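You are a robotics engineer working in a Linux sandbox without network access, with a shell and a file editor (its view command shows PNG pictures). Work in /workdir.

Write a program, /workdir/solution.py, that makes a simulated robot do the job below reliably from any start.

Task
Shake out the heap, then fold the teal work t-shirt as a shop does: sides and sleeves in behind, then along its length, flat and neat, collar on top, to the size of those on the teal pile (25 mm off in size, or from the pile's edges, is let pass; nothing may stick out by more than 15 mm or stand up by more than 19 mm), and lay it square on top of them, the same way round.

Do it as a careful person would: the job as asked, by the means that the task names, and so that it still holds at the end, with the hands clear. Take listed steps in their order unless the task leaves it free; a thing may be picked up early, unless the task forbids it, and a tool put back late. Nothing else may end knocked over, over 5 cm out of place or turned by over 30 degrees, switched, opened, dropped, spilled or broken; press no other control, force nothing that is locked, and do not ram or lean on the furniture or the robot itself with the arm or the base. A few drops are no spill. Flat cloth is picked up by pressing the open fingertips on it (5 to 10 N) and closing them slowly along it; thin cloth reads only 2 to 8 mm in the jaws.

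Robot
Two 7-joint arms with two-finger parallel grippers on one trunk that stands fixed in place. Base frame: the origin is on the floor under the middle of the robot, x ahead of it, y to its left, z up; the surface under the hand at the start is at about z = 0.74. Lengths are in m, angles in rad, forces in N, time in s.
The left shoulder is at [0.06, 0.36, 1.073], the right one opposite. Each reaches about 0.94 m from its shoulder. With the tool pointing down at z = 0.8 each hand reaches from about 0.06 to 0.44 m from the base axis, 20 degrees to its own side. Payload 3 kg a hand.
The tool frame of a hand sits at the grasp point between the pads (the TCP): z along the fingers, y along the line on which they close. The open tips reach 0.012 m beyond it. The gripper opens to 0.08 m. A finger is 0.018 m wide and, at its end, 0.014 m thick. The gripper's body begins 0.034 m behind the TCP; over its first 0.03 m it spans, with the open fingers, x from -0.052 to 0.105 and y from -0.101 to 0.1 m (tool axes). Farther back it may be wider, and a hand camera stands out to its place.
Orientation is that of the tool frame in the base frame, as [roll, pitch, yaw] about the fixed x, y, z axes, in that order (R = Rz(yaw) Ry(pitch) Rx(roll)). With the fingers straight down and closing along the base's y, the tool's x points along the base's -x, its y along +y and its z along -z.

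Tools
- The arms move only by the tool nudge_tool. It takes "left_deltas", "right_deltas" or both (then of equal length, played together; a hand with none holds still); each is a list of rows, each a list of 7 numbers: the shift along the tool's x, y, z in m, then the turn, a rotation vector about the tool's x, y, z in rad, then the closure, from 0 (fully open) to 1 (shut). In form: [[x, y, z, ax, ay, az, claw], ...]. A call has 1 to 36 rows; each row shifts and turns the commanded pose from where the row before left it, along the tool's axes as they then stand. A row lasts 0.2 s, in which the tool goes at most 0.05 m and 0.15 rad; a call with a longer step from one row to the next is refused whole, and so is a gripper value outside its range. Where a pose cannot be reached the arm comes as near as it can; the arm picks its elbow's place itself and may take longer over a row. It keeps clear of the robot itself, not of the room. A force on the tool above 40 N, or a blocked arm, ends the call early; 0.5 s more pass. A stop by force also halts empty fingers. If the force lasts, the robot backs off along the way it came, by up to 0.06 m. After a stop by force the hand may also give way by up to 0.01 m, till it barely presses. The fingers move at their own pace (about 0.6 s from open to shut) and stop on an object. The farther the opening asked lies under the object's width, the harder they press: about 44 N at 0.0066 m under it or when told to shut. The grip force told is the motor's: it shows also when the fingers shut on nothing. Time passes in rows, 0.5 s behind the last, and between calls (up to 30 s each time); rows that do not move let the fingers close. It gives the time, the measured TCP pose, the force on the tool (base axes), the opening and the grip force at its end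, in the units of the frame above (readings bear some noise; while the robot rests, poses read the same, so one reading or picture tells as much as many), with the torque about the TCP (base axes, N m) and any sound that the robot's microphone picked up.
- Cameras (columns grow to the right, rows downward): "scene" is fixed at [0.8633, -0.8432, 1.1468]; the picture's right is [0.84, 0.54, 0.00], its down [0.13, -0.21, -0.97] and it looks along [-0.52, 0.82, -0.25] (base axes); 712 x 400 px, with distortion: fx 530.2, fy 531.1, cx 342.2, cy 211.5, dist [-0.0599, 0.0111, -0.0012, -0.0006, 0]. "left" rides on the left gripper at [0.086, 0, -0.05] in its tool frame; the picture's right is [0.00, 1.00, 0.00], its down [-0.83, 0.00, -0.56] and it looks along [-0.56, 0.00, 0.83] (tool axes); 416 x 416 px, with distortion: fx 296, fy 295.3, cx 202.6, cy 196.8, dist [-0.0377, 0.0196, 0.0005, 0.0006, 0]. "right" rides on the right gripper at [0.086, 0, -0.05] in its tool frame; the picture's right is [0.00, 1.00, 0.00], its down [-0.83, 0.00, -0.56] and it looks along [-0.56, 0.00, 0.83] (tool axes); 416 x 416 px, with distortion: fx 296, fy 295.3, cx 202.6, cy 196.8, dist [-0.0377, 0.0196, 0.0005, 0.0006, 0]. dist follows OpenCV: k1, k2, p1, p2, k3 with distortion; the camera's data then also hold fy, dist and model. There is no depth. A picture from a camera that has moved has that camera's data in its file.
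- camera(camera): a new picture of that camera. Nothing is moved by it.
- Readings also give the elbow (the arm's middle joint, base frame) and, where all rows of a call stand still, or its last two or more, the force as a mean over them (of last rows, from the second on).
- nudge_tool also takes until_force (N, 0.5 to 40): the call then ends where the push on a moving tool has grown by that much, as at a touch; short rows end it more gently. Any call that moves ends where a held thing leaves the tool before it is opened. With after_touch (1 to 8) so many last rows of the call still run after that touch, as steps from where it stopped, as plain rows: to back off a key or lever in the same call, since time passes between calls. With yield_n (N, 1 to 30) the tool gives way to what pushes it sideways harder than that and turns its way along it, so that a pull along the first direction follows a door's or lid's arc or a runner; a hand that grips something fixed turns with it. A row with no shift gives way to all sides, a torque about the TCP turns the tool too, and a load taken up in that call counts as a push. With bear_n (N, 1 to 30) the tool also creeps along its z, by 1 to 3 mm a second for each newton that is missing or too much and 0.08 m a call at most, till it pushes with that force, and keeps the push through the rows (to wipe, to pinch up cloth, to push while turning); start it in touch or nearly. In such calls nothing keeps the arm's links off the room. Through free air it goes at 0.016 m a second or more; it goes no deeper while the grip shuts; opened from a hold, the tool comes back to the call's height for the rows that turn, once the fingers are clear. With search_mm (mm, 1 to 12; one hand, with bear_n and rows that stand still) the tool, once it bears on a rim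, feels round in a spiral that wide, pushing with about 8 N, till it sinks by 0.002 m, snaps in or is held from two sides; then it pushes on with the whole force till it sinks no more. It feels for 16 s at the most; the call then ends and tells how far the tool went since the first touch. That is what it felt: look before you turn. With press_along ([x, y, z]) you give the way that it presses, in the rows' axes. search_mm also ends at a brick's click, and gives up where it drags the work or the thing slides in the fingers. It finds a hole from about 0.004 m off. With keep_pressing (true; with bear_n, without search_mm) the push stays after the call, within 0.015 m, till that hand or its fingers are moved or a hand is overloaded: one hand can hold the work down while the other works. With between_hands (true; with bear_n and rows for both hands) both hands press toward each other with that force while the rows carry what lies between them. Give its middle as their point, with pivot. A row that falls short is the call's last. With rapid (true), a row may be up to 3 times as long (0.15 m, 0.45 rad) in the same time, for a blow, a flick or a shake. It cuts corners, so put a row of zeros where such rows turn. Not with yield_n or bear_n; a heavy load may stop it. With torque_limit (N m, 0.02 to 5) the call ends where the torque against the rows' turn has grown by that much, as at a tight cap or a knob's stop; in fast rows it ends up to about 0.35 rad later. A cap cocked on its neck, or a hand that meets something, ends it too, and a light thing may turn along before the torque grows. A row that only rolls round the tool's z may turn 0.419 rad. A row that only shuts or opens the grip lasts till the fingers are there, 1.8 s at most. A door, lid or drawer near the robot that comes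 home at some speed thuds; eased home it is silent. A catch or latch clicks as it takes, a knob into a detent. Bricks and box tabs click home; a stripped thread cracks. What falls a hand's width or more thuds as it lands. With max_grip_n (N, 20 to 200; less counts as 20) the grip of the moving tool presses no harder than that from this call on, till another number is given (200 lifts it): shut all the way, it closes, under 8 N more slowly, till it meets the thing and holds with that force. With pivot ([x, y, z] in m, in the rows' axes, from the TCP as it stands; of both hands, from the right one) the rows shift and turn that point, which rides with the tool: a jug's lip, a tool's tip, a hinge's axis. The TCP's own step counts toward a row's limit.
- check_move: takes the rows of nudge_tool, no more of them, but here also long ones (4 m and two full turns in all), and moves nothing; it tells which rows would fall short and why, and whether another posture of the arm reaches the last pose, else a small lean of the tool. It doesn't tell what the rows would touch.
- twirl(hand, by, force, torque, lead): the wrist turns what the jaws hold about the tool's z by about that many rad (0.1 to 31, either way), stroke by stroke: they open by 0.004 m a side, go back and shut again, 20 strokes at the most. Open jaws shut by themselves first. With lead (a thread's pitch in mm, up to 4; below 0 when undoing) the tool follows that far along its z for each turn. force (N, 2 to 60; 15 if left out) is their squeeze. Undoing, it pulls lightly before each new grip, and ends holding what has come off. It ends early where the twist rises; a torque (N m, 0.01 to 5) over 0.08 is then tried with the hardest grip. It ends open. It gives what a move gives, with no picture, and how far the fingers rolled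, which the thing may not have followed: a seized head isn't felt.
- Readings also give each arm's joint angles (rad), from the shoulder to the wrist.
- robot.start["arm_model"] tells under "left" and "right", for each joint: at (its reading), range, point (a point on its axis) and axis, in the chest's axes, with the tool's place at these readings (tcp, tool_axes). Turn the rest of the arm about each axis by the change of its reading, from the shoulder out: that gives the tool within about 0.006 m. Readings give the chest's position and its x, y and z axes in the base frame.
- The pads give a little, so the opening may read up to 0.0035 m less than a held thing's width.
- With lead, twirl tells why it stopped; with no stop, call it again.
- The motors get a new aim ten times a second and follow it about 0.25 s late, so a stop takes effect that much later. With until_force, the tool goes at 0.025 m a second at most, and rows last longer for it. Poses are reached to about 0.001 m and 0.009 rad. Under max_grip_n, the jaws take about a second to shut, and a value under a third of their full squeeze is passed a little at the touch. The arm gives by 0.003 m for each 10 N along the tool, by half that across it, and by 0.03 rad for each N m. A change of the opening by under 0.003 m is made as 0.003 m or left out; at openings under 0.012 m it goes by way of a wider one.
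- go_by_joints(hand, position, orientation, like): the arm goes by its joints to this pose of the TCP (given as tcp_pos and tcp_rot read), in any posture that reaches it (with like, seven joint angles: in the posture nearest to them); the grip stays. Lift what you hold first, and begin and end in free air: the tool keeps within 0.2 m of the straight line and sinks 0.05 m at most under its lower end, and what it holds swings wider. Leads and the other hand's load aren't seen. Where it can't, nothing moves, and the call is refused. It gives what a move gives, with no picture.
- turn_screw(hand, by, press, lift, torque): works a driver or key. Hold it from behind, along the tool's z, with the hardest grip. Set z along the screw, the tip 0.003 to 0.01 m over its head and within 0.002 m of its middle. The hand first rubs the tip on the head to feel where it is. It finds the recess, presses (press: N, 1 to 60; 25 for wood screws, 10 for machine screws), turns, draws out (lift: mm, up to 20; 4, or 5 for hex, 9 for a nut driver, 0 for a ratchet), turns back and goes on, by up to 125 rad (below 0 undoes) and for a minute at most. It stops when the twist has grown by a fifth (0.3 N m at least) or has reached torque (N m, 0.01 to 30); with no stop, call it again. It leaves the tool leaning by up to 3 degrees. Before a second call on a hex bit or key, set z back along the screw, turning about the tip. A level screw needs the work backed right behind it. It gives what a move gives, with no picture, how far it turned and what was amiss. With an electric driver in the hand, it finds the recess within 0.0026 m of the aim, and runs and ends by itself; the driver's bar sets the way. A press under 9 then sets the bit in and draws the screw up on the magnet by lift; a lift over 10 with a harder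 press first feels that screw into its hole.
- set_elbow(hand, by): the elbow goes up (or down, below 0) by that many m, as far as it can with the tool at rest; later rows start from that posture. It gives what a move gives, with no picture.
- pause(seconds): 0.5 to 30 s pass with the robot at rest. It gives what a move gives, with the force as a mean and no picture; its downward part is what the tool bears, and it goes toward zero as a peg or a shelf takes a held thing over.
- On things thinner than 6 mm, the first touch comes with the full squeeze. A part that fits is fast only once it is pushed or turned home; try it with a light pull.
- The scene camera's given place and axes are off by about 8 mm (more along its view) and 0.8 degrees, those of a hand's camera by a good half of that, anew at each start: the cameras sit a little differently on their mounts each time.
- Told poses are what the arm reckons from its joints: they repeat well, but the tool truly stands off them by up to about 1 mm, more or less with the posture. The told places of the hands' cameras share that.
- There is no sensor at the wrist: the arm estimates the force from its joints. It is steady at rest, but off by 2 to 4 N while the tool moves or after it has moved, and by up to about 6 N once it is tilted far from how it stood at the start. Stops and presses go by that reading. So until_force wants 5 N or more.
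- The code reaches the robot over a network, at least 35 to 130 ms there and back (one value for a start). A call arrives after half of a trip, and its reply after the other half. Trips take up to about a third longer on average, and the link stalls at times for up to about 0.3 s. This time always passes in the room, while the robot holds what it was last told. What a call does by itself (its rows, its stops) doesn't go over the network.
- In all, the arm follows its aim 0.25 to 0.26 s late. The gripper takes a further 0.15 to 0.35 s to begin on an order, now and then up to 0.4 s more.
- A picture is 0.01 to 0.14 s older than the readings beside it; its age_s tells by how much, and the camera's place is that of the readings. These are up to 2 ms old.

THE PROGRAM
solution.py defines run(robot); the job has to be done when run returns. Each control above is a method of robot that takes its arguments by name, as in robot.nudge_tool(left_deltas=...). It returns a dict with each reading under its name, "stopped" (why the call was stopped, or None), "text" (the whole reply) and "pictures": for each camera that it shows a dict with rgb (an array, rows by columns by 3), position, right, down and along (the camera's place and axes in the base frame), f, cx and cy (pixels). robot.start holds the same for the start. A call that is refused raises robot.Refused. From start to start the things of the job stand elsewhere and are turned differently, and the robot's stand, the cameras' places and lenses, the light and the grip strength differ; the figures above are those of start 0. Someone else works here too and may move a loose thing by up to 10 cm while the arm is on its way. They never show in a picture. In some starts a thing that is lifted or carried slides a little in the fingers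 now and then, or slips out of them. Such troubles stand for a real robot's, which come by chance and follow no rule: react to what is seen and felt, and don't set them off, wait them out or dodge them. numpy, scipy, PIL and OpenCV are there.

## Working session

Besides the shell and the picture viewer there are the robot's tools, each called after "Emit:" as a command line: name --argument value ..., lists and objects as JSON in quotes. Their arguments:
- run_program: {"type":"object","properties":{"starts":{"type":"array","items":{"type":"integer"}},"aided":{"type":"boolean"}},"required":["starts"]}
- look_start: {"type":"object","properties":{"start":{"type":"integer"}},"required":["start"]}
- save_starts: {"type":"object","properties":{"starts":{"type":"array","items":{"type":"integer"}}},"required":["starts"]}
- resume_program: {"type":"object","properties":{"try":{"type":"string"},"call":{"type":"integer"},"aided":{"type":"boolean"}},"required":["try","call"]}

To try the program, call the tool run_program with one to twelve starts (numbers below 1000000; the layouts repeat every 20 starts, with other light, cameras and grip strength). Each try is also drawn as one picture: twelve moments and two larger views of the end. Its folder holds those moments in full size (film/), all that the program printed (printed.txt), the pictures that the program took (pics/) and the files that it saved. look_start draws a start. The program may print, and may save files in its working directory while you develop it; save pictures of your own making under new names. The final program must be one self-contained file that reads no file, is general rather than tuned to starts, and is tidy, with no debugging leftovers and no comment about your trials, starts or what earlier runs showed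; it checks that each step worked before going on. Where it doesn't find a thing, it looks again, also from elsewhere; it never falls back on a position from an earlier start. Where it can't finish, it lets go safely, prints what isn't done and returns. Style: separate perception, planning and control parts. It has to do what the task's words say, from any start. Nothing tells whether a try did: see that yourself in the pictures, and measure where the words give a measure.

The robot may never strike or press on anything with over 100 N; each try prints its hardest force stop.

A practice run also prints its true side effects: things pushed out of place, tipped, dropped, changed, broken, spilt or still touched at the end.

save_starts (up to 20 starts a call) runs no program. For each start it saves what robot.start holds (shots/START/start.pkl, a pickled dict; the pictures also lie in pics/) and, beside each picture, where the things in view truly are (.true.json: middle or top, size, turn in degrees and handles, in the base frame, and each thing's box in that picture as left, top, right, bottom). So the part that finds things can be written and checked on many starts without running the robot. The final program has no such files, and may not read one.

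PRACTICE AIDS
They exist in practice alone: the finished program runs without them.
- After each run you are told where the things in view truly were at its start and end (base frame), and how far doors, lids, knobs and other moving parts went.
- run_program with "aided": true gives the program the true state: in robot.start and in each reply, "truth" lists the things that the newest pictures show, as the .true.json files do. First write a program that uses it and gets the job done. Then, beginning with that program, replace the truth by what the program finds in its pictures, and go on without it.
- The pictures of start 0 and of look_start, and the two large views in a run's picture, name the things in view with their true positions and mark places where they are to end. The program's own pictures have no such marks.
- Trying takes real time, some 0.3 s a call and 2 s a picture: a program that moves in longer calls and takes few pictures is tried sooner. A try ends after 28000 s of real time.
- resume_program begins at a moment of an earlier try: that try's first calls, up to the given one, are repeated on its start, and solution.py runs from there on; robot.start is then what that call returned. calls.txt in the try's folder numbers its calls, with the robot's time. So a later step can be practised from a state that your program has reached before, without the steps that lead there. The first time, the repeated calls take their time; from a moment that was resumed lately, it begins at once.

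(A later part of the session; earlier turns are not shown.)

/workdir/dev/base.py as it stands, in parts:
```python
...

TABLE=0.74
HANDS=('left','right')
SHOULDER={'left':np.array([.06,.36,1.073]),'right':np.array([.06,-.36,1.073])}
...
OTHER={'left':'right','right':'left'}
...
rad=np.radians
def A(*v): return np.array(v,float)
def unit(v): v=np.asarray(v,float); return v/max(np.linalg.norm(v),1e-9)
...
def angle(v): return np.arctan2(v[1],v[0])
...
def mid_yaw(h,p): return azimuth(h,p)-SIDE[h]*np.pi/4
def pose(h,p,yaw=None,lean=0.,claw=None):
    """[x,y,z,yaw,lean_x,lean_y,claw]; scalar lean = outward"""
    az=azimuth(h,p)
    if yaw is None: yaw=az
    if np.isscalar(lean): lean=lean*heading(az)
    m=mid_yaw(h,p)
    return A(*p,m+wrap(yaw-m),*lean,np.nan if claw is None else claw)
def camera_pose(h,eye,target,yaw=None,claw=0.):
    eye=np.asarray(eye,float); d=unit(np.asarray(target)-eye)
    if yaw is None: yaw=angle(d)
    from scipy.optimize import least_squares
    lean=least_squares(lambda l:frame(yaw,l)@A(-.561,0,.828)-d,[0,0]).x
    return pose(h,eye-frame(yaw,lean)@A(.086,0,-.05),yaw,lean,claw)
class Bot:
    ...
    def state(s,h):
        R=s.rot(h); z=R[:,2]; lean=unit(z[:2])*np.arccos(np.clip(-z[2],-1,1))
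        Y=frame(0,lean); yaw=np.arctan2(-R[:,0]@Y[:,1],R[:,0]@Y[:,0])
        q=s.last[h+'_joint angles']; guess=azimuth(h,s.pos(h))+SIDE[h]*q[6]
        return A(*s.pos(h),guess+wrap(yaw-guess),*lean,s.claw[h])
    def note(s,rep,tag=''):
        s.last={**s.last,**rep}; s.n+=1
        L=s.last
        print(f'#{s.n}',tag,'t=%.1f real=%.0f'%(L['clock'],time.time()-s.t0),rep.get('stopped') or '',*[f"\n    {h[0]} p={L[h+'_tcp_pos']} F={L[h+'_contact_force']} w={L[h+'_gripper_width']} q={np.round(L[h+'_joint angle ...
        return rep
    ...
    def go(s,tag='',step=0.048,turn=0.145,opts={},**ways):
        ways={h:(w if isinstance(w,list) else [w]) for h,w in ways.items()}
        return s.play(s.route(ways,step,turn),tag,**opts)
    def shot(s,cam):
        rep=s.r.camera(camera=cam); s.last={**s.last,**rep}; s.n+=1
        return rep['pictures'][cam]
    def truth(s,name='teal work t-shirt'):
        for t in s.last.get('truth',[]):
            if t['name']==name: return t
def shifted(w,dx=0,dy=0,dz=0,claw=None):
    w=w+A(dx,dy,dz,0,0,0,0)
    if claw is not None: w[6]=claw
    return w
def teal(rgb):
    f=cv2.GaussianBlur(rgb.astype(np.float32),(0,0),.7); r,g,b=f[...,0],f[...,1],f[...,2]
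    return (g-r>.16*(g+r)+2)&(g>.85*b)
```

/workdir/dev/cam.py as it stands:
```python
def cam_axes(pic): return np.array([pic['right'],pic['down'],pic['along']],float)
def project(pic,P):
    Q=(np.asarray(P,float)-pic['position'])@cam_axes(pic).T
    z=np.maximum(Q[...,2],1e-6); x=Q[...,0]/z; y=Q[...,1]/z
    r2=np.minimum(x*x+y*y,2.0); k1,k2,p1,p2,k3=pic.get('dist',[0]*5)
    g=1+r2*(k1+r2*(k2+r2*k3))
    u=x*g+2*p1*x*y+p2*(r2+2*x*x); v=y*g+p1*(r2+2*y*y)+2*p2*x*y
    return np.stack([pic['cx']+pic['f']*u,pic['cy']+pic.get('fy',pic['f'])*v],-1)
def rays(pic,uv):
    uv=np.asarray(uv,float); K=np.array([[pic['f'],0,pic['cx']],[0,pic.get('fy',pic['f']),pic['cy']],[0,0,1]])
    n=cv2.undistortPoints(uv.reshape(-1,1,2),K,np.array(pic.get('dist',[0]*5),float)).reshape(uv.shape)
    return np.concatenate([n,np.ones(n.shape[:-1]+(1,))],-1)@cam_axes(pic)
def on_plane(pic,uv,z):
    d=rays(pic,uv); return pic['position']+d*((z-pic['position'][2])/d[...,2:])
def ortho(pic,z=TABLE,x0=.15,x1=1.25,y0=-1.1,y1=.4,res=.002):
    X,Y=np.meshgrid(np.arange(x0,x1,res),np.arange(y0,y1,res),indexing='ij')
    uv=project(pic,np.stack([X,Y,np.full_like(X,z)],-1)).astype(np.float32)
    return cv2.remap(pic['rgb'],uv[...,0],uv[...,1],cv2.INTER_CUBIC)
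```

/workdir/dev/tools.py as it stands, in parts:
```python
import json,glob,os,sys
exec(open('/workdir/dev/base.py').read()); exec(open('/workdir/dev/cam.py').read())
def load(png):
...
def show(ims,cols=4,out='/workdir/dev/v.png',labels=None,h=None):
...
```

Emit:
run_program --starts '[0,1,4,12]' --aided true

```text
start 0: the program ran to its end; ended at 45 s after 21 calls; force stops 0; side effects: work tee is still touched; picture: runs/004_start0/film.png
truly, at the start (base frame, m): teal work t-shirt middle [0.519, -0.235, 0.781], its own corners (two of the hem, then the upper outer ends) [[0.424, -0.248, 0.749], [0.527, -0.213, 0.741], [0.433, -0.342, 0.748], [0.444, -0.171, 0.741]], the middle of its top edge [0.625, -0.269, 0.744], 12% lying open; folded teal t-shirt middle [0.501, -0.737, 0.778], turned -94.0 degrees; folded teal t-shirt middle [0.506, -0.751, 0.758], turned -97.0 degrees; laundry board middle [0.501, -0.743, 0.744], turned -95.0 degrees
truly, at the end (base frame, m): teal work t-shirt middle [0.524, -0.071, 1.38], its own corners (two of the hem, then the upper outer ends) [[0.571, -0.097, 0.971], [0.507, 0.017, 1.211], [0.506, -0.053, 1.661], [0.466, -0.054, 1.223]], the middle of its top edge [0.487, -0.041, 1.602], 6% lying open
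, 2.3, 0.6, -1.6]
{'name': 'teal work t-shirt', 'centre': [0.547, -0.167, 0.791], 'corners': [[0.579, -0.306, 0.812], [0.635, 0.014, 0.756], [0.428, -0.005, 0.748], [0.493, -0.31, 0.895]], 'top_z': 0.935, 'own_corners': [[0.468, -0.182, 0.742], [0.537, -0.112, 0.741], [0.642, -0.011, 0.741], [0.452, -0.003, 0.741]], 'lies_open': 0.18, 'neck': [0.576, -0.027, 0.752]}
tip [0.62454545 0.00109091] [-0.35420026 -0.9351696 ]
#11 to pinch t=22.0 real=202  
    l p=[0.618, -0.0172, 0.761] F=[1.3, 1.4, 0.7] w=0.05 q=[0.7, 0.8, -0.1, 1.7, 0.2, 0.7, -1.4] 
    r p=[0.5214, -0.2993, 0.9223] F=[-0.2, -0.2, -0.5] w=0.0054 q=[-1.2, -0.9, 1.6, 2.7, 2.3, 0.6, -1.6]
#12 pinch t=31.8 real=352  
    l p=[0.6183, -0.0175, 0.7551] F=[2.3, 1.5, 7.4] w=0.0066 q=[0.7, 0.8, -0.1, 1.7, 0.2, 0.6, -1.4] 
    r p=[0.5213, -0.2993, 0.9224] F=[-0.2, -0.3, -0.6] w=0.0054 q=[-1.2, -0.9, 1.6, 2.7, 2.3, 0.6, -1.6]
clock: 31.8
left_tcp_pos: [0.6183, -0.0175, 0.7551]
left_tcp_rot: [3.135, 0.003, 1.206]
left_contact_force: [2.3, 1.5, 7.4]
left_wrist_torque: [-0.26, 0.48, 0.05]
left_gripper_width: 0.0066
left_grip_force: 8.2
left_joint angles: [0.716, 0.848, -0.133, 1.663, 0.171, 0.635, -1.445]
left_elbow: [0.287
#14 swap t=33.2 real=371  
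    l p=[0.6176, -0.017, 0.8506] F=[0.9, -0.2, -1.9] w=0.0065 q=[0.7, 0.7, -0.1, 1.7, 0.1, 0.8, -1.4] 
    r p=[0.5214, -0.2995, 0.9718] F=[-1.2, -0.3, -0.1] w=0.0796 q=[-1.1, -0.8, 1.4, 2.7, 2.1, 0.5, -1.5]
#17 lift t=35.0 real=385  
    l p=[0.6186, -0.0168, 1.0001] F=[0.6, 1.4, -2.1] w=0.0065 q=[0.7, 0.4, -0.2, 1.6, 0.1, 1.1, -1.4] 
    r p=[0.5216, -0.2994, 0.9716] F=[-2.0, 0.3, 0.8] w=0.0796 q=[-1.1, -0.8, 1.4, 2.7, 2.1, 0.5, -1.5]
#18 hang t=39.1 real=413  
    l p=[0.5005, -0.049, 1.6803] F=[-0.1, 2.5, -3.7] w=0.006 q=[0.8, 0.1, -0.0, 0.9, 0.0, 1.0, 0.0] 
    r p=[0.3969, -0.5774, 1.2364] F=[-0.4, 1.1, 0.8] w=0.0796 q=[-1.2, -0.2, 0.2, 2.0, 0.7, 2.0, -2.3]
#20 shake t=44.4 real=442  
    l p=[0.5004, -0.0486, 1.6809] F=[-2.3, 0.5, -4.8] w=0.006 q=[0.8, 0.1, -0.1, 0.9, 0.0, 1.0, -0.0] 
    r p=[0.3967, -0.5774, 1.2366] F=[-1.0, 0.5, 0.9] w=0.0796 q=[-1.2, -0.2, 0.2, 2.0, 0.7, 2.0, -2.3]
{'name': 'teal work t-shirt', 'centre': [0.524, -0.071, 1.38], 'corners': [[0.609, -0.049, 1.155], [0.499, 0.023, 1.217], [0.45, -0.077, 1.215], [0.539, -0.153, 1.28]], 'top_z': 1.701, 'own_corners': [[0.571, -0.097, 0.971], [0.508, 0.017, 1.211], [0.506, -0.053, 1.661], [0.466, -0.054, 1.223]], 'lies_open': 0.06, 'neck': [0.487, -0.041, 1.602]}
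length 0.7106479310653391

start 1: the program ran to its end; ended at 42 s after 21 calls; force stops 0; side effects: work tee is still touched; picture: runs/004_start1/film.png
truly, at the start (base frame, m): teal work t-shirt middle [0.531, -0.265, 0.781], its own corners (two of the hem, then the upper outer ends) [[0.626, -0.253, 0.749], [0.523, -0.287, 0.741], [0.617, -0.158, 0.748], [0.606, -0.33, 0.741]], the middle of its top edge [0.425, -0.231, 0.744], 12% lying open; folded teal t-shirt middle [0.529, -0.747, 0.778], turned -85.0 degrees; folded teal t-shirt middle [0.534, -0.75, 0.758], turned -88.0 degrees; laundry board middle [0.53, -0.752, 0.744], turned -86.0 degrees
truly, at the end (base frame, m): teal work t-shirt middle [0.522, -0.079, 1.347], its own corners (two of the hem, then the upper outer ends) [[0.509, -0.027, 0.973], [0.607, -0.082, 1.215], [0.518, -0.061, 1.676], [0.568, -0.114, 1.105]], the middle of its top edge [0.506, -0.003, 1.443], 6% lying open
 -0.5]
{'name': 'teal work t-shirt', 'centre': [0.534, -0.233, 0.814], 'corners': [[0.663, -0.254, 0.774], [0.484, -0.029, 0.754], [0.439, -0.078, 0.745], [0.532, -0.332, 0.849]], 'top_z': 1.008, 'own_corners': [[0.616, -0.238, 0.75], [0.56, -0.09, 0.763], [0.467, -0.061, 0.741], [0.59, -0.228, 0.741]], 'lies_open': 0.13, 'neck': [0.513, -0.18, 0.742]}
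tip [ 0.486      -0.03294118] [ 0.085351   -0.99635095]
#11 to pinch t=21.5 real=153  
    l p=[0.4896, -0.0523, 0.7607] F=[-0.3, -0.9, 0.8] w=0.05 q=[1.1, 0.7, -0.3, 2.0, 0.4, 0.5, -1.0] 
    r p=[0.5208, -0.3012, 0.9883] F=[-1.1, -2.7, -2.1] w=0.0073 q=[1.1, -0.2, -0.8, 2.9, 0.5, -0.4, -0.5]
#12 pinch t=29.9 real=212  
    l p=[0.4895, -0.0543, 0.7543] F=[-2.9, 0.3, 7.6] w=0.0076 q=[1.1, 0.7, -0.3, 2.0, 0.4, 0.5, -1.0] 
    r p=[0.5207, -0.3013, 0.9883] F=[-1.1, -2.7, -2.0] w=0.0073 q=[1.1, -0.2, -0.8, 2.9, 0.5, -0.4, -0.5]
clock: 29.9
left_tcp_pos: [0.4895, -0.0543, 0.7543]
left_tcp_rot: [3.133, 0.005, 1.658]
left_contact_force: [-2.9, 0.3, 7.6]
left_wrist_torque: [-0.08, -0.21, 0.01]
left_gripper_width: 0.0076
left_grip_force: 7.6
left_joint angles: [1.075, 0.709, -0.288, 1.99, 0.396, 0.489, -0.981]
left_elbow: [0.20
#14 swap t=31.3 real=227  
    l p=[0.4894, -0.0528, 0.8503] F=[-0.8, -0.1, -0.3] w=0.0073 q=[1.1, 0.5, -0.4, 2.0, 0.3, 0.6, -0.9] 
    r p=[0.5203, -0.3005, 1.0381] F=[-0.3, -3.3, 0.0] w=0.08 q=[0.6, -0.3, -0.2, 2.8, 1.1, -0.3, -1.0]
#17 lift t=33.0 real=244  
    l p=[0.4904, -0.053, 1.0001] F=[-0.1, -1.8, -0.3] w=0.0072 q=[1.2, 0.2, -0.5, 2.0, 0.1, 0.9, -0.8] 
    r p=[0.5208, -0.3009, 1.0379] F=[-0.5, -4.4, 0.0] w=0.08 q=[0.6, -0.3, -0.2, 2.8, 1.1, -0.3, -1.0]
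#18 hang t=36.8 real=278  
    l p=[0.5022, -0.0491, 1.6807] F=[-0.2, 0.2, -4.7] w=0.0072 q=[1.1, 0.1, -0.4, 0.9, 0.1, 1.0, -0.0] 
    r p=[0.3982, -0.5787, 1.2373] F=[1.2, -1.5, 1.5] w=0.08 q=[-0.0, -0.3, -0.8, 2.0, 0.5, 1.9, -2.1]
#20 shake t=42.2 real=317  
    l p=[0.5025, -0.0492, 1.6797] F=[-0.3, -2.9, -5.4] w=0.007 q=[1.2, 0.1, -0.5, 0.9, 0.1, 1.0, -0.0] 
    r p=[0.398, -0.5783, 1.2376] F=[-0.6, -6.1, 1.6] w=0.08 q=[-0.0, -0.3, -0.8, 2.0, 0.5, 1.9, -2.1]
{'name': 'teal work t-shirt', 'centre': [0.522, -0.079, 1.347], 'corners': [[0.615, -0.074, 1.222], [0.514, 0.024, 1.371], [0.458, -0.075, 1.09], [0.541, -0.166, 1.173]], 'top_z': 1.703, 'own_corners': [[0.51, -0.028, 0.972], [0.607, -0.082, 1.215], [0.518, -0.061, 1.676], [0.568, -0.113, 1.105]], 'lies_open': 0.06, 'neck': [0.507, -0.003, 1.443]}
length 0.6723027828215347

start 4: the program ran to its end; ended at 36 s after 21 calls; force stops 0; side effects: work tee is still touched; picture: runs/004_start4/film.png
truly, at the start (base frame, m): teal work t-shirt middle [0.531, -0.265, 0.781], its own corners (two of the hem, then the upper outer ends) [[0.626, -0.253, 0.749], [0.523, -0.287, 0.741], [0.617, -0.158, 0.748], [0.606, -0.33, 0.741]], the middle of its top edge [0.425, -0.231, 0.744], 12% lying open; folded teal t-shirt middle [0.513, -0.659, 0.778], turned -92.0 degrees; folded teal t-shirt middle [0.519, -0.67, 0.758], turned -95.0 degrees; laundry board middle [0.513, -0.665, 0.744], turned -93.0 degrees
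truly, at the end (base frame, m): teal work t-shirt middle [0.535, -0.078, 1.39], its own corners (two of the hem, then the upper outer ends) [[0.557, -0.132, 0.988], [0.452, -0.084, 1.195], [0.517, -0.06, 1.679], [0.563, -0.014, 1.244]], the middle of its top edge [0.539, -0.047, 1.622], 5% lying open
.5, -0.5, -0.5]
{'name': 'teal work t-shirt', 'centre': [0.528, -0.23, 0.815], 'corners': [[0.647, -0.321, 0.775], [0.601, -0.086, 0.759], [0.464, -0.029, 0.76], [0.516, -0.332, 0.863]], 'top_z': 1.008, 'own_corners': [[0.608, -0.292, 0.744], [0.594, -0.097, 0.742], [0.48, -0.062, 0.741], [0.566, -0.24, 0.741]], 'lies_open': 0.14, 'neck': [0.529, -0.127, 0.743]}
tip [ 0.47329412 -0.03282353] [ 0.31794906 -0.9481078 ]
#11 to pinch t=18.8 real=138  
    l p=[0.48, -0.0501, 0.7611] F=[-1.5, 1.3, 0.5] w=0.0502 q=[1.1, 0.7, -0.3, 2.0, 0.4, 0.5, -0.8] 
    r p=[0.5211, -0.2996, 0.9869] F=[-3.6, 0.5, -2.3] w=0.0065 q=[1.1, -0.2, -0.9, 2.9, 0.5, -0.5, -0.5]
#12 pinch t=22.6 real=167  
    l p=[0.48, -0.0511, 0.756] F=[-0.6, 0.0, 7.5] w=0.0071 q=[1.1, 0.7, -0.3, 2.0, 0.4, 0.5, -0.8] 
    r p=[0.521, -0.2996, 0.987] F=[-3.6, 0.5, -2.3] w=0.0065 q=[1.1, -0.2, -0.9, 2.9, 0.5, -0.5, -0.5]
clock: 22.6
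left_tcp_pos: [0.48, -0.0511, 0.756]
left_tcp_rot: [3.14, 0.004, 1.893]
left_contact_force: [-0.6, 0.0, 7.5]
left_wrist_torque: [-0.03, 0.0, -0.17]
left_gripper_width: 0.0071
left_grip_force: 16.0
left_joint angles: [1.115, 0.695, -0.314, 2.019, 0.435, 0.487, -0.766]
left_elbow: [0.199, 
#14 swap t=24.0 real=185  
    l p=[0.4798, -0.0499, 0.8527] F=[-0.1, 1.8, -2.4] w=0.0067 q=[1.2, 0.5, -0.4, 2.1, 0.3, 0.6, -0.7] 
    r p=[0.5218, -0.3, 1.0368] F=[-2.4, 1.2, -0.9] w=0.0796 q=[0.6, -0.3, -0.3, 2.7, 1.2, -0.3, -1.0]
#17 lift t=25.5 real=202  
    l p=[0.4806, -0.0494, 1.0026] F=[-0.9, 0.8, -3.5] w=0.0067 q=[1.3, 0.2, -0.5, 2.0, 0.1, 0.9, -0.6] 
    r p=[0.5219, -0.3, 1.0365] F=[-3.2, 1.0, -0.9] w=0.0796 q=[0.6, -0.3, -0.3, 2.7, 1.2, -0.3, -1.0]
#18 hang t=30.1 real=237  
    l p=[0.5018, -0.0487, 1.6809] F=[0.1, 2.3, -4.3] w=0.0065 q=[1.1, 0.1, -0.5, 0.9, 0.1, 1.0, -0.0] 
    r p=[0.3962, -0.5782, 1.2359] F=[-2.6, -0.8, 1.3] w=0.0796 q=[-0.0, -0.3, -0.8, 2.0, 0.6, 1.9, -2.1]
#20 shake t=36.1 real=280  
    l p=[0.5026, -0.0493, 1.68] F=[-0.4, 0.8, -4.0] w=0.0065 q=[1.2, 0.1, -0.6, 0.9, 0.1, 1.0, -0.0] 
    r p=[0.3963, -0.5784, 1.2358] F=[-1.0, 0.6, -0.8] w=0.0796 q=[-0.0, -0.3, -0.8, 2.0, 0.6, 1.9, -2.1]
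{'name': 'teal work t-shirt', 'centre': [0.535, -0.078, 1.39], 'corners': [[0.607, -0.041, 1.226], [0.538, -0.007, 1.664], [0.443, -0.092, 1.2], [0.55, -0.147, 0.997]], 'top_z': 1.706, 'own_corners': [[0.557, -0.132, 0.988], [0.452, -0.084, 1.195], [0.517, -0.06, 1.679], [0.563, -0.014, 1.244]], 'lies_open': 0.05, 'neck': [0.539, -0.047, 1.622]}
length 0.7171490104663586

start 12: the program ran to its end; ended at 41 s after 21 calls; force stops 0; side effects: work tee is still touched; picture: runs/004_start12/film.png
truly, at the start (base frame, m): teal work t-shirt middle [0.519, -0.235, 0.781], its own corners (two of the hem, then the upper outer ends) [[0.424, -0.248, 0.749], [0.527, -0.213, 0.741], [0.433, -0.342, 0.748], [0.444, -0.171, 0.741]], the middle of its top edge [0.625, -0.269, 0.744], 12% lying open; folded teal t-shirt middle [0.523, -0.676, 0.778], turned -91.0 degrees
truly, at the end (base frame, m): teal work t-shirt middle [0.521, -0.07, 1.324], its own corners (two of the hem, then the upper outer ends) [[0.559, -0.154, 0.979], [0.548, -0.115, 1.213], [0.503, -0.052, 1.679], [0.577, -0.057, 1.044]], the middle of its top edge [0.498, -0.01, 1.368], 7% lying open
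1.6, 2.7, 2.3, 0.5, -1.7]
{'name': 'teal work t-shirt', 'centre': [0.544, -0.169, 0.793], 'corners': [[0.6, -0.291, 0.78], [0.623, 0.032, 0.748], [0.414, -0.014, 0.742], [0.491, -0.312, 0.904]], 'top_z': 0.943, 'own_corners': [[0.465, -0.19, 0.743], [0.566, -0.119, 0.741], [0.621, 0.005, 0.743], [0.438, -0.009, 0.741]], 'lies_open': 0.2, 'neck': [0.568, -0.038, 0.76]}
tip [0.6202069  0.02331034] [-0.02249498 -0.99974696]
#11 to pinch t=23.1 real=199  
    l p=[0.6194, 0.0026, 0.759] F=[-0.7, 1.3, 1.8] w=0.0499 q=[0.7, 0.8, -0.2, 1.7, 0.2, 0.6, -1.2] 
    r p=[0.519, -0.3003, 0.9289] F=[0.5, -2.7, -0.2] w=0.0055 q=[-1.2, -0.8, 1.6, 2.7, 2.3, 0.5, -1.7]
#12 pinch t=27.6 real=236  
    l p=[0.6198, 0.002, 0.7552] F=[-2.3, 0.0, 7.4] w=0.0047 q=[0.7, 0.8, -0.2, 1.7, 0.2, 0.6, -1.2] 
    r p=[0.5189, -0.3003, 0.9289] F=[0.5, -2.6, -0.4] w=0.0055 q=[-1.2, -0.8, 1.6, 2.7, 2.3, 0.5, -1.7]
clock: 27.6
left_tcp_pos: [0.6198, 0.002, 0.7552]
left_tcp_rot: [-3.14, 0.004, 1.557]
left_contact_force: [-2.3, 0.0, 7.4]
left_wrist_torque: [-0.06, 0.03, -0.07]
left_gripper_width: 0.0047
left_grip_force: 37.9
left_joint angles: [0.728, 0.833, -0.169, 1.7, 0.22, 0.627, -1.152]
left_elbow: [0.2848,
#14 swap t=29.4 real=255  
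    l p=[0.619, 0.0027, 0.8512] F=[-1.1, 0.6, 0.8] w=0.0043 q=[0.7, 0.6, -0.2, 1.8, 0.2, 0.8, -1.1] 
    r p=[0.5189, -0.3004, 0.9789] F=[0.8, -2.0, -0.6] w=0.0796 q=[-1.0, -0.7, 1.4, 2.7, 2.1, 0.4, -1.5]
#17 lift t=31.7 real=275  
    l p=[0.6186, 0.0021, 1.0006] F=[-0.7, 0.2, -0.3] w=0.0043 q=[0.8, 0.4, -0.2, 1.7, 0.1, 1.1, -1.1] 
    r p=[0.5189, -0.3004, 0.9788] F=[0.2, -1.7, 0.0] w=0.0796 q=[-1.0, -0.7, 1.4, 2.7, 2.1, 0.4, -1.5]
#18 hang t=36.1 real=309  
    l p=[0.4989, -0.0491, 1.6814] F=[0.6, 0.5, 1.6] w=0.0043 q=[0.8, 0.1, -0.1, 0.9, 0.0, 1.0, -0.0] 
    r p=[0.3988, -0.5797, 1.2358] F=[-0.3, 0.1, 0.7] w=0.0796 q=[-1.1, -0.2, 0.1, 1.9, 0.7, 2.0, -2.2]
#20 shake t=41.3 real=341  
    l p=[0.4992, -0.0493, 1.6811] F=[0.1, 2.2, 2.8] w=0.0043 q=[0.8, 0.1, -0.1, 0.9, 0.0, 1.0, -0.0] 
    r p=[0.3987, -0.5799, 1.2359] F=[-0.5, -1.5, -1.0] w=0.0796 q=[-1.1, -0.2, 0.1, 1.9, 0.7, 2.0, -2.2]
{'name': 'teal work t-shirt', 'centre': [0.521, -0.07, 1.324], 'corners': [[0.611, -0.057, 1.12], [0.507, 0.011, 1.074], [0.425, -0.127, 1.114], [0.563, -0.16, 1.041]], 'top_z': 1.705, 'own_corners': [[0.559, -0.154, 0.979], [0.548, -0.115, 1.213], [0.503, -0.052, 1.679], [0.577, -0.057, 1.044]], 'lies_open': 0.07, 'neck': [0.498, -0.01, 1.368]}
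length 0.7258302021806281
```

```bash
cd /workdir; cat > dev/pics.py <<'E'
exec(open('/workdir/dev/tools.py').read())
ims=[];lab=[]
cols=int(sys.argv[1]); h=int(sys.argv[2]); sel=eval('np.s_['+sys.argv[3]+']')
for d in sys.argv[4:]:
    fs=[f for f in sorted(glob.glob(d+'/pics/*.png')) if not os.path.basename(f).startswith('000')]
    fs=fs[sel] if isinstance(sel,slice) else [fs[i] for i in np.atleast_1d(sel) if i<len(fs)]
    for f in fs:
        im=cv2.imread(f)[...,::-1]
        if 'scene' in f: im=cv2.resize(im,(416,234),interpolation=cv2.INTER_AREA); im=np.vstack([im,np.zeros((182,416,3),np.uint8)])
        ims.append(im); lab.append(d.split('start')[-1].strip('/')+':'+os.path.basename(f)[:-4])
show(ims,cols,labels=lab,h=h)
E
python3 dev/pics.py 8 240 1: runs/004_start*; head -30 runs/004_start0/printed.txt | cut -c1-200
```

```text
#2 over t=2.9 real=6  
    l p=[0.4002, 0.25, 1.1499] F=[2.6, -0.6, -1.1] w=0.0801 q=[0.4, -0.6, -0.0, 2.5, -0.0, 1.3, 0.0] 
    r p=[0.5196, -0.2347, 0.8247] F=[-1.3, -0.1, 0.8] w=0.0559 q=[0.0, 0.3, 0.2, 2.5, -0.2, 0.4, 0.1]
#3 close t=5.4 real=26  
    l p=[0.4, 0.2501, 1.15] F=[1.5, -0.6, -1.4] w=0.0801 q=[0.4, -0.6, -0.0, 2.5, -0.0, 1.3, 0.0] 
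    r p=[0.5194, -0.2351, 0.8199] F=[-1.2, -0.2, 1.1] w=0.0083 q=[0.0, 0.3, 0.2, 2.5, -0.2, 0.4, 0.1]
#4 lift t=6.8 real=43  
    l p=[0.4002, 0.2499, 1.1499] F=[1.6, -0.6, -1.3] w=0.0801 q=[0.4, -0.6, -0.0, 2.5, -0.0, 1.3, 0.0] 
    r p=[0.5184, -0.2353, 0.9689] F=[-0.2, 0.2, -1.3] w=0.0056 q=[-0.0, -0.1, 0.3, 2.4, 0.0, 0.8, -0.0]
#5 hang t=10.2 real=78  
    l p=[0.3976, 0.379, 1.2353] F=[0.9, 0.8, 0.0] w=0.0801 q=[0.7, -1.1, -0.8, 2.5, 0.1, 1.3, -1.3] 
    r p=[0.5019, -0.1487, 1.5508] F=[-0.5, 1.0, -1.0] w=0.0054 q=[0.1, -0.6, 0.2, 1.9, 0.3, 0.6, -0.2]
#7 shake t=13.4 real=104  
    l p=[0.3975, 0.379, 1.2353] F=[1.1, -0.4, -2.1] w=0.0801 q=[0.7, -1.1, -0.8, 2.5, 0.1, 1.3, -1.3] 
    r p=[0.5013, -0.1488, 1.5505] F=[-0.4, 0.4, -0.1] w=0.0054 q=[0.1, -0.6, 0.2, 1.9, 0.3, 0.6, -0.2]
{'name': 'teal work t-shirt', 'centre': [0.53, -0.134, 1.358], 'corners': [[0.64, -0.112, 1.287], [0.503, -0.042, 1.223], [0.414, -0.131, 1.301], [0.579, -0.253, 1.333]], 'top_z': 1.568, 'own_corners'
length 0.3819602360387997
#9 lay t=19.2 real=158  
    l p=[0.5183, 0.0465, 1.1294] F=[2.2, 0.9, -0.6] w=0.0801 q=[0.9, 0.1, -0.3, 1.8, -0.2, 1.4, -0.9] 
    r p=[0.5215, -0.2997, 0.9212] F=[0.2, 0.7, -0.5] w=0.0054 q=[-1.2, -0.9, 1.6, 2.7, 2.3, 0.6, -1.6]
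{'name': 'teal work t-shirt', 'centre': [0.547, -0.167, 0.791], 'corners': [[0.579, -0.306, 0.812], [0.635, 0.014, 0.756], [0.428, -0.005, 0.748], [0.493, -0.31, 0.895]], 'top_z': 0.935, 'own_corners'
tip [0.62454545 0.00109091] [-0.35420026 -0.9351696 ]
#11 to pinch t=22.0 real=202  
    l p=[0.618, -0.0172, 0.761] F=[1.3, 1.4, 0.7] w=0.05 q=[0.7, 0.8, -0.1, 1.7, 0.2, 0.7, -1.4] 
    r p=[0.5214, -0.2993, 0.9223] F=[-0.2, -0.2, -0.5] w=0.0054 q=[-1.2, -0.9, 1.6, 2.7, 2.3, 0.6, -1.6]
#12 pinch t=31.8 real=352  
    l p=[0.6183, -0.0175, 0.7551] F=[2.3, 1.5, 7.4] w=0.0066 q=[0.7, 0.8, -0.1, 1.7, 0.2, 0.6, -1.4] 
    r p=[0.5213, -0.2993, 0.9224] F=[-0.2, -0.3, -0.6] w=0.0054 q=[-1.2, -0.9, 1.6, 2.7, 2.3, 0.6, -1.6]
clock: 31.8
left_tcp_pos: [0.6183, -0.0175, 0.7551]
```

View /workdir/dev/v.png

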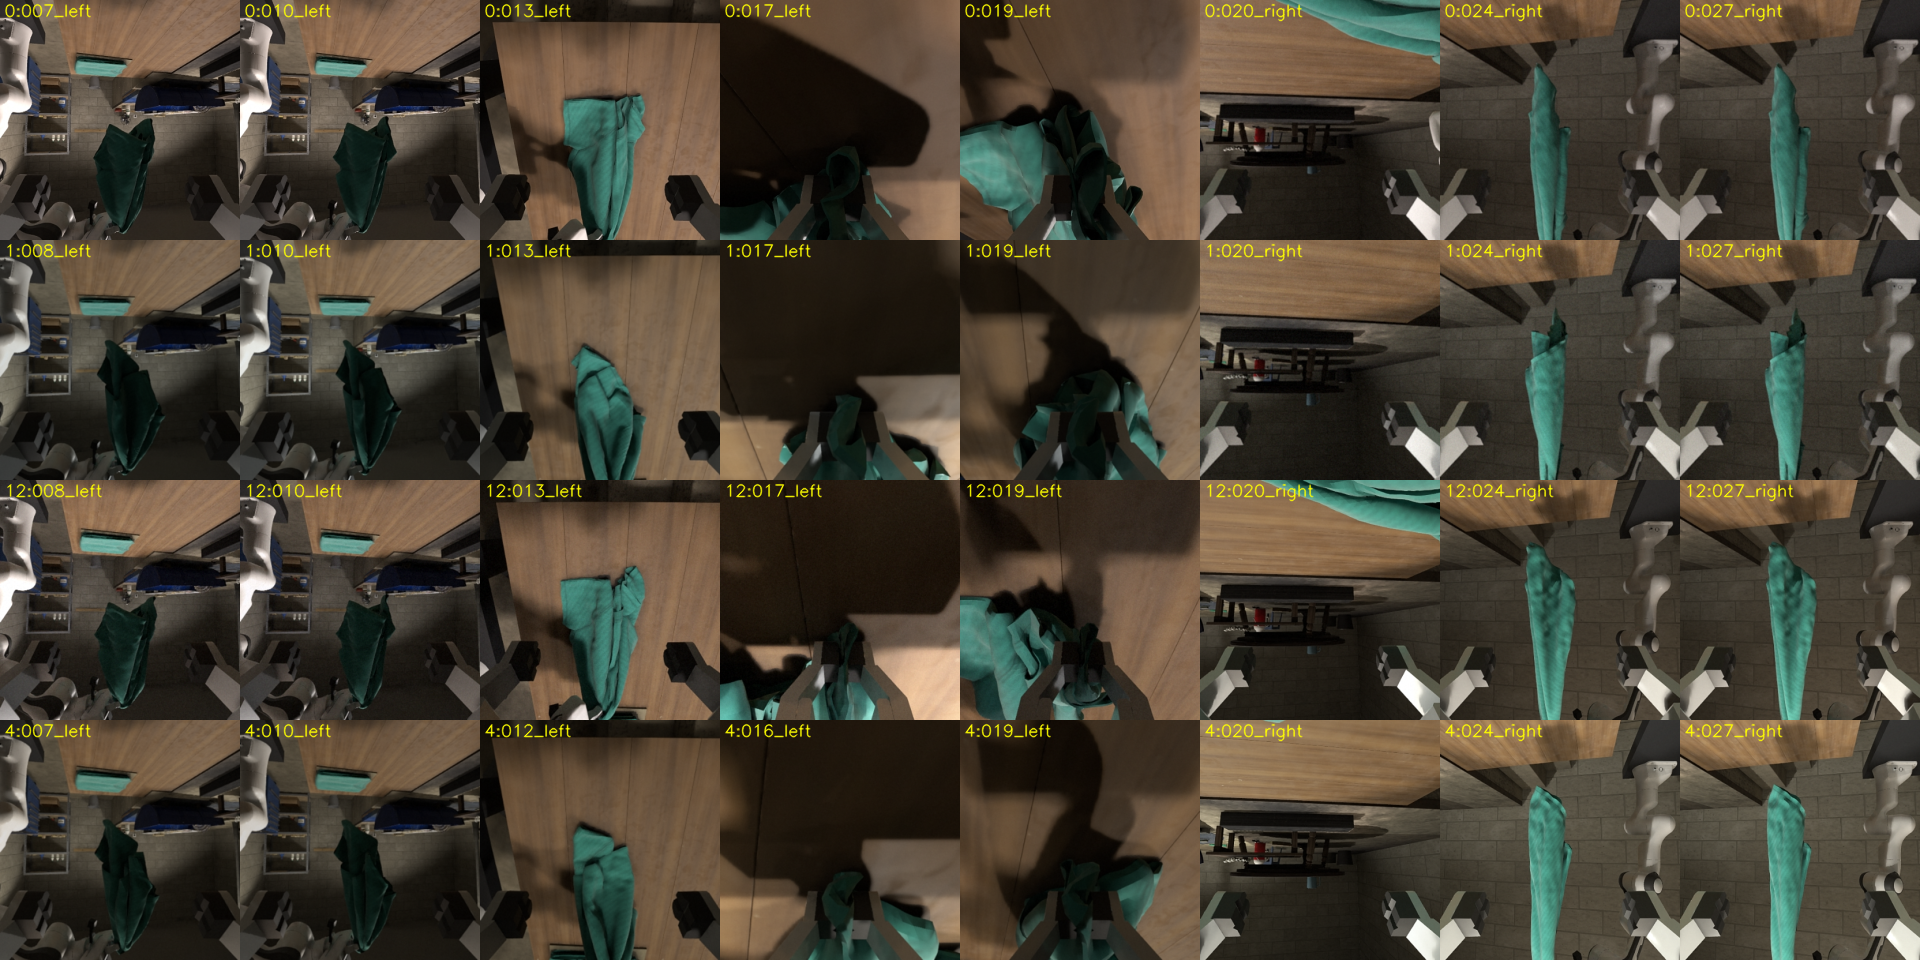

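```bash
cd /workdir; python3 - <<'E'
s=open('dev/base.py').read()
s=s.replace('''def pose(h,p,yaw=None,lean=0.,claw=None):''','''def wrist_span(h,p,t):
    r=np.linalg.norm(np.asarray(p)[:2]-SHOULDER[h][:2])-.21*np.sin(t)-.088*np.cos(t)
    return np.hypot(r,p[2]+.21*np.cos(t)-.088*np.sin(t)-SHOULDER[h][2])
def easy_lean(h,p,span=.67):
    t=rad(np.arange(0,91.)); d=wrist_span(h,p,t)
    return t[np.argmax(d<=max(span,d.min()+.008))]
def pose(h,p,yaw=None,lean=None,claw=None):''')
s=s.replace('''    if np.isscalar(lean)''','''    if lean is None: lean=easy_lean(h,p)
    if np.isscalar(lean)''')
s=s.replace('''TABLE=0.74''','''import builtins
_log=open('log.txt','w')
def print(*a): builtins.print(*a,file=_log,flush=True)
TABLE=0.74''')
open('dev/base.py','w').write(s)
s=open('dev/tools.py').read()
s=s.replace("exec(open('/workdir/dev/base.py').read());","exec(open('/workdir/dev/base.py').read().replace(\"open('log.txt','w')\",'sys.stdout'));")
open('dev/tools.py','w').write(s)
E
cat > dev/e3.py <<'E'
def pinch(b,ws,opening=.05):
    c0=1-opening/.08
    b.go('to pinch',**{h:[shifted(w,dz=.06,claw=c0),shifted(w,dz=.006,claw=c0)] for h,w in ws.items()})
    rows=[[0,0,0,0,0,0,c0]]*2
    b.note(b.r.nudge_tool(**{h+'_deltas':rows for h in ws},bear_n=7),'press')
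    rows=[[0,0,0,0,0,0,1]]
    b.note(b.r.nudge_tool(**{h+'_deltas':rows for h in ws},bear_n=7),'pinch')
    for h in ws: b.claw[h]=1; print(b.last[h+'_grip_force'])
def lay_tip(b,h,L,tip,d):
    o=OTHER[h]; z=TABLE+L
    b.go('lay',**{h:[pose(h,A(*tip,z+.03)),pose(h,A(*(tip+d*.33),z-.2))],o:[b.state(o),camera_pose(o,A(*(tip-d*.12),1.2),A(*(tip+d*.05),TABLE),yaw=angle(d))]})
    pic=b.shot(o); print(b.truth())
    im=ortho(pic); m=teal(im); m[:,:int((1.1-.45)/.002)]=0
    n,lab,st,_=cv2.connectedComponentsWithStats(m.astype(np.uint8)); k=1+np.argmax(st[1:,4])
    r,c=np.nonzero(lab==k); P=np.c_[.15+r*.002,-1.1+c*.002]; s=P@d
    T=P[s<s.min()+.005].mean(0); inn=unit(P[np.linalg.norm(P-T,axis=1)<.06].mean(0)-T)
    print('tip',T,inn)
    return T,inn
def top(b):
    b.go('top',left=camera_pose('left',A(.40,.05,1.5),A(.6,-.05,TABLE),yaw=0),right=camera_pose('right',A(.40,-.3,1.5),A(.6,-.2,TABLE),yaw=0))
    b.shot('left');b.shot('right');print(b.truth())
def run(robot):
    b=Bot(robot)
    T,inn=lay_tip(b,'left',.71,A(.55,-.2),A(0,1))
    pinch(b,{'right':pose('right',A(*(T+inn*.02),TABLE+.012),yaw=angle(inn),lean=0)})
    b.shot('right')
    b.go('lift',right=[shifted(b.state('right'),dz=.2),pose('right',A(.68,-.48,1.2),yaw=0)],left=[b.state('left'),pose('left',A(.68,.2,1.2),yaw=0)])
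    b.shot('scene');print(b.truth())
    b.go('lay',right=[pose('right',A(.68,-.48,1.1),yaw=0),pose('right',A(.38,-.48,.8),yaw=0)],left=[pose('left',A(.68,.2,1.1),yaw=0),pose('left',A(.38,.2,.8),yaw=0)])
    b.shot('scene');print(b.truth())
    b.go('open',left=[shifted(b.state('left'),dz=.005,claw=0),shifted(b.state('left'),dz=.01),shifted(b.state('left'),dz=.015),shifted(b.state('left'),dz=.1)],right=[shifted(b.state('right'),dz=.005,claw=0),shifted(b.state('right'),dz=.01),shifted(b.state('right'),dz=.015),shifted(b.state('right'),dz=.1)])
    top(b)
E
cat dev/base.py dev/cam.py dev/e3.py > solution.py
```

```text
(no output)
```

Emit:
resume_program --try "runs/004_start4" --call 21 --aided true

```text
start 4: the program ran to its end; ended at 59 s after 14 calls; force stops 0; side effects: none; picture: runs/005_start4/film.png
truly, at the start (base frame, m): teal work t-shirt middle [0.531, -0.265, 0.781], its own corners (two of the hem, then the upper outer ends) [[0.626, -0.253, 0.749], [0.523, -0.287, 0.741], [0.617, -0.158, 0.748], [0.606, -0.33, 0.741]], the middle of its top edge [0.425, -0.231, 0.744], 12% lying open; folded teal t-shirt middle [0.513, -0.659, 0.778], turned -92.0 degrees; folded teal t-shirt middle [0.519, -0.67, 0.758], turned -95.0 degrees; laundry board middle [0.513, -0.665, 0.744], turned -93.0 degrees
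truly, at the end (base frame, m): teal work t-shirt middle [0.525, -0.107, 0.749], its own corners (two of the hem, then the upper outer ends) [[0.354, -0.495, 0.742], [0.681, -0.205, 0.75], [0.396, 0.207, 0.732], [0.709, -0.201, 0.741]], the middle of its top edge [0.622, 0.12, 0.742], 51% lying open
```

Emit:
resume_program --try "runs/004_start12" --call 21 --aided true

```text
start 12: the program ran to its end; ended at 68 s after 14 calls; force stops 0; side effects: none; picture: runs/006_start12/film.png
truly, at the start (base frame, m): teal work t-shirt middle [0.519, -0.235, 0.781], its own corners (two of the hem, then the upper outer ends) [[0.424, -0.248, 0.749], [0.527, -0.213, 0.741], [0.433, -0.342, 0.748], [0.444, -0.171, 0.741]], the middle of its top edge [0.625, -0.269, 0.744], 12% lying open; folded teal t-shirt middle [0.523, -0.676, 0.778], turned -91.0 degrees
truly, at the end (base frame, m): teal work t-shirt middle [0.533, -0.137, 0.748], its own corners (two of the hem, then the upper outer ends) [[0.346, -0.501, 0.742], [0.668, -0.223, 0.783], [0.369, 0.202, 0.758], [0.685, -0.268, 0.741]], the middle of its top edge [0.661, 0.072, 0.742], 54% lying open
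```

```bash
ls -la --time-style=full-iso /workdir/runs/*/log.txt
```

```text
-rw-r--r-- 1 agent agent 3843 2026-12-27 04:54:30.940702598 +0000 /workdir/runs/005_start4/log.txt
-rw-r--r-- 1 agent agent 3848 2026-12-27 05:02:47.760723553 +0000 /workdir/runs/006_start12/log.txt
```

```bash
cd /workdir; cut -c1-150 runs/006_start12/log.txt | grep -v "^{"; python3 dev/pics.py 6 320 : runs/005_start4 runs/006_start12
```

```text
#1 lay t=45.8 real=29  
    l p=[0.5496, 0.1279, 1.2497] F=[0.8, 0.9, -0.2] w=0.0043 q=[0.7, -0.1, -0.3, 1.7, -0.0, 1.5, 0.0] 
    r p=[0.5504, -0.2499, 1.1313] F=[0.8, -2.2, 1.6] w=0.0796 q=[-1.1, -0.5, 1.2, 2.1, 0.3, 1.3, -1.6]
tip [ 0.58155556 -0.245     ] [-0.22112275  0.97524598]
#3 to pinch t=49.1 real=47  
    l p=[0.5496, 0.128, 1.2497] F=[-0.5, 1.7, 0.1] w=0.0043 q=[0.7, -0.1, -0.3, 1.7, -0.0, 1.5, 0.0] 
    r p=[0.5773, -0.2248, 0.7579] F=[0.4, -2.0, -0.1] w=0.0495 q=[-2.1, -0.7, 2.5, 2.2, 0.9, 0.6, -2.2]
#4 press t=50.0 real=52  
    l p=[0.5496, 0.1281, 1.2497] F=[-0.4, 1.7, 0.0] w=0.0043 q=[0.7, -0.1, -0.3, 1.7, -0.0, 1.5, 0.0] 
    r p=[0.5773, -0.2244, 0.7543] F=[0.3, -2.8, 5.2] w=0.0495 q=[-2.1, -0.7, 2.5, 2.2, 0.9, 0.6, -2.2]
#5 pinch t=53.0 real=68  
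    l p=[0.5495, 0.1281, 1.2498] F=[-0.4, 1.7, -0.1] w=0.0043 q=[0.7, -0.1, -0.3, 1.7, -0.0, 1.5, 0.0] 
    r p=[0.5777, -0.2239, 0.7542] F=[0.0, -2.3, 6.8] w=0.0043 q=[-2.1, -0.7, 2.5, 2.2, 0.9, 0.6, -2.2]
37.9
#7 lift t=58.0 real=101  
    l p=[0.6804, 0.2009, 1.2002] F=[-0.4, 0.6, -0.8] w=0.0043 q=[0.6, 0.3, -0.4, 1.4, 0.1, 1.5, 0.2] 
    r p=[0.6783, -0.4808, 1.1968] F=[0.4, -0.4, 1.1] w=0.0043 q=[-2.3, -0.6, 1.7, 1.4, 0.6, 1.6, -0.5]
#9 lay t=61.9 real=128  
    l p=[0.3801, 0.198, 0.8007] F=[0.1, 0.6, 0.9] w=0.0043 q=[0.7, 0.2, -0.2, 2.8, 0.2, 0.2, 0.3] 
    r p=[0.3814, -0.4799, 0.7999] F=[0.2, -2.1, 1.5] w=0.0043 q=[-2.1, -0.5, 2.0, 2.8, 1.2, 0.5, -1.2]
#11 open t=63.5 real=141 stopped in row 4 (left hand): the held thing left the tool; the commanded pose is now the measured one 
    l p=[0.38, 0.1983, 0.8384] F=[0.5, 1.0, 0.9] w=0.0 q=[0.7, -0.0, -0.3, 2.9, 0.0, 0.3, 0.5] 
    r p=[0.3817, -0.4803, 0.8372] F=[2.3, -2.1, 1.9] w=0.0 q=[-1.8, -0.4, 1.6, 2.8, 1.0, 0.5, -1.1]
clock: 63.5
left_tcp_pos: [0.38, 0.1983, 0.8384]
left_tcp_rot: [-3.14, 0.002, 3.138]
left_contact_force: [0.5, 1.0, 0.9]
left_wrist_torque: [-0.16, -0.01, -0.09]
left_gripper_width: 0.0
left_grip_force: 29.1
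left_joint angles: [0.749, -0.005, -0.281, 2.855, 0.0, 0.288, 0.464]
left_elbow: [0.1318, 0.3241, 1.389]
right_tcp_pos: [0.3817, -0.4803, 0.8372]
right_tcp_rot: [-3.14, 0.001, 3.136]
right_con
    SHORT left 0.062 
    SHORT right 0.063 
#12 top t=68.1 real=145  
    l p=[0.4629, 0.0451, 1.4134] F=[-0.4, 1.3, 1.9] w=0.08 q=[0.6, 0.4, -0.3, 0.5, 0.6, 2.4, 0.7] 
    r p=[0.4629, -0.2917, 1.4253] F=[-0.8, -1.5, 0.4] w=0.08 q=[-1.9, -0.3, 1.5, 1.0, 0.5, 2.5, -0.1]
    SHORT left 0.012 
```

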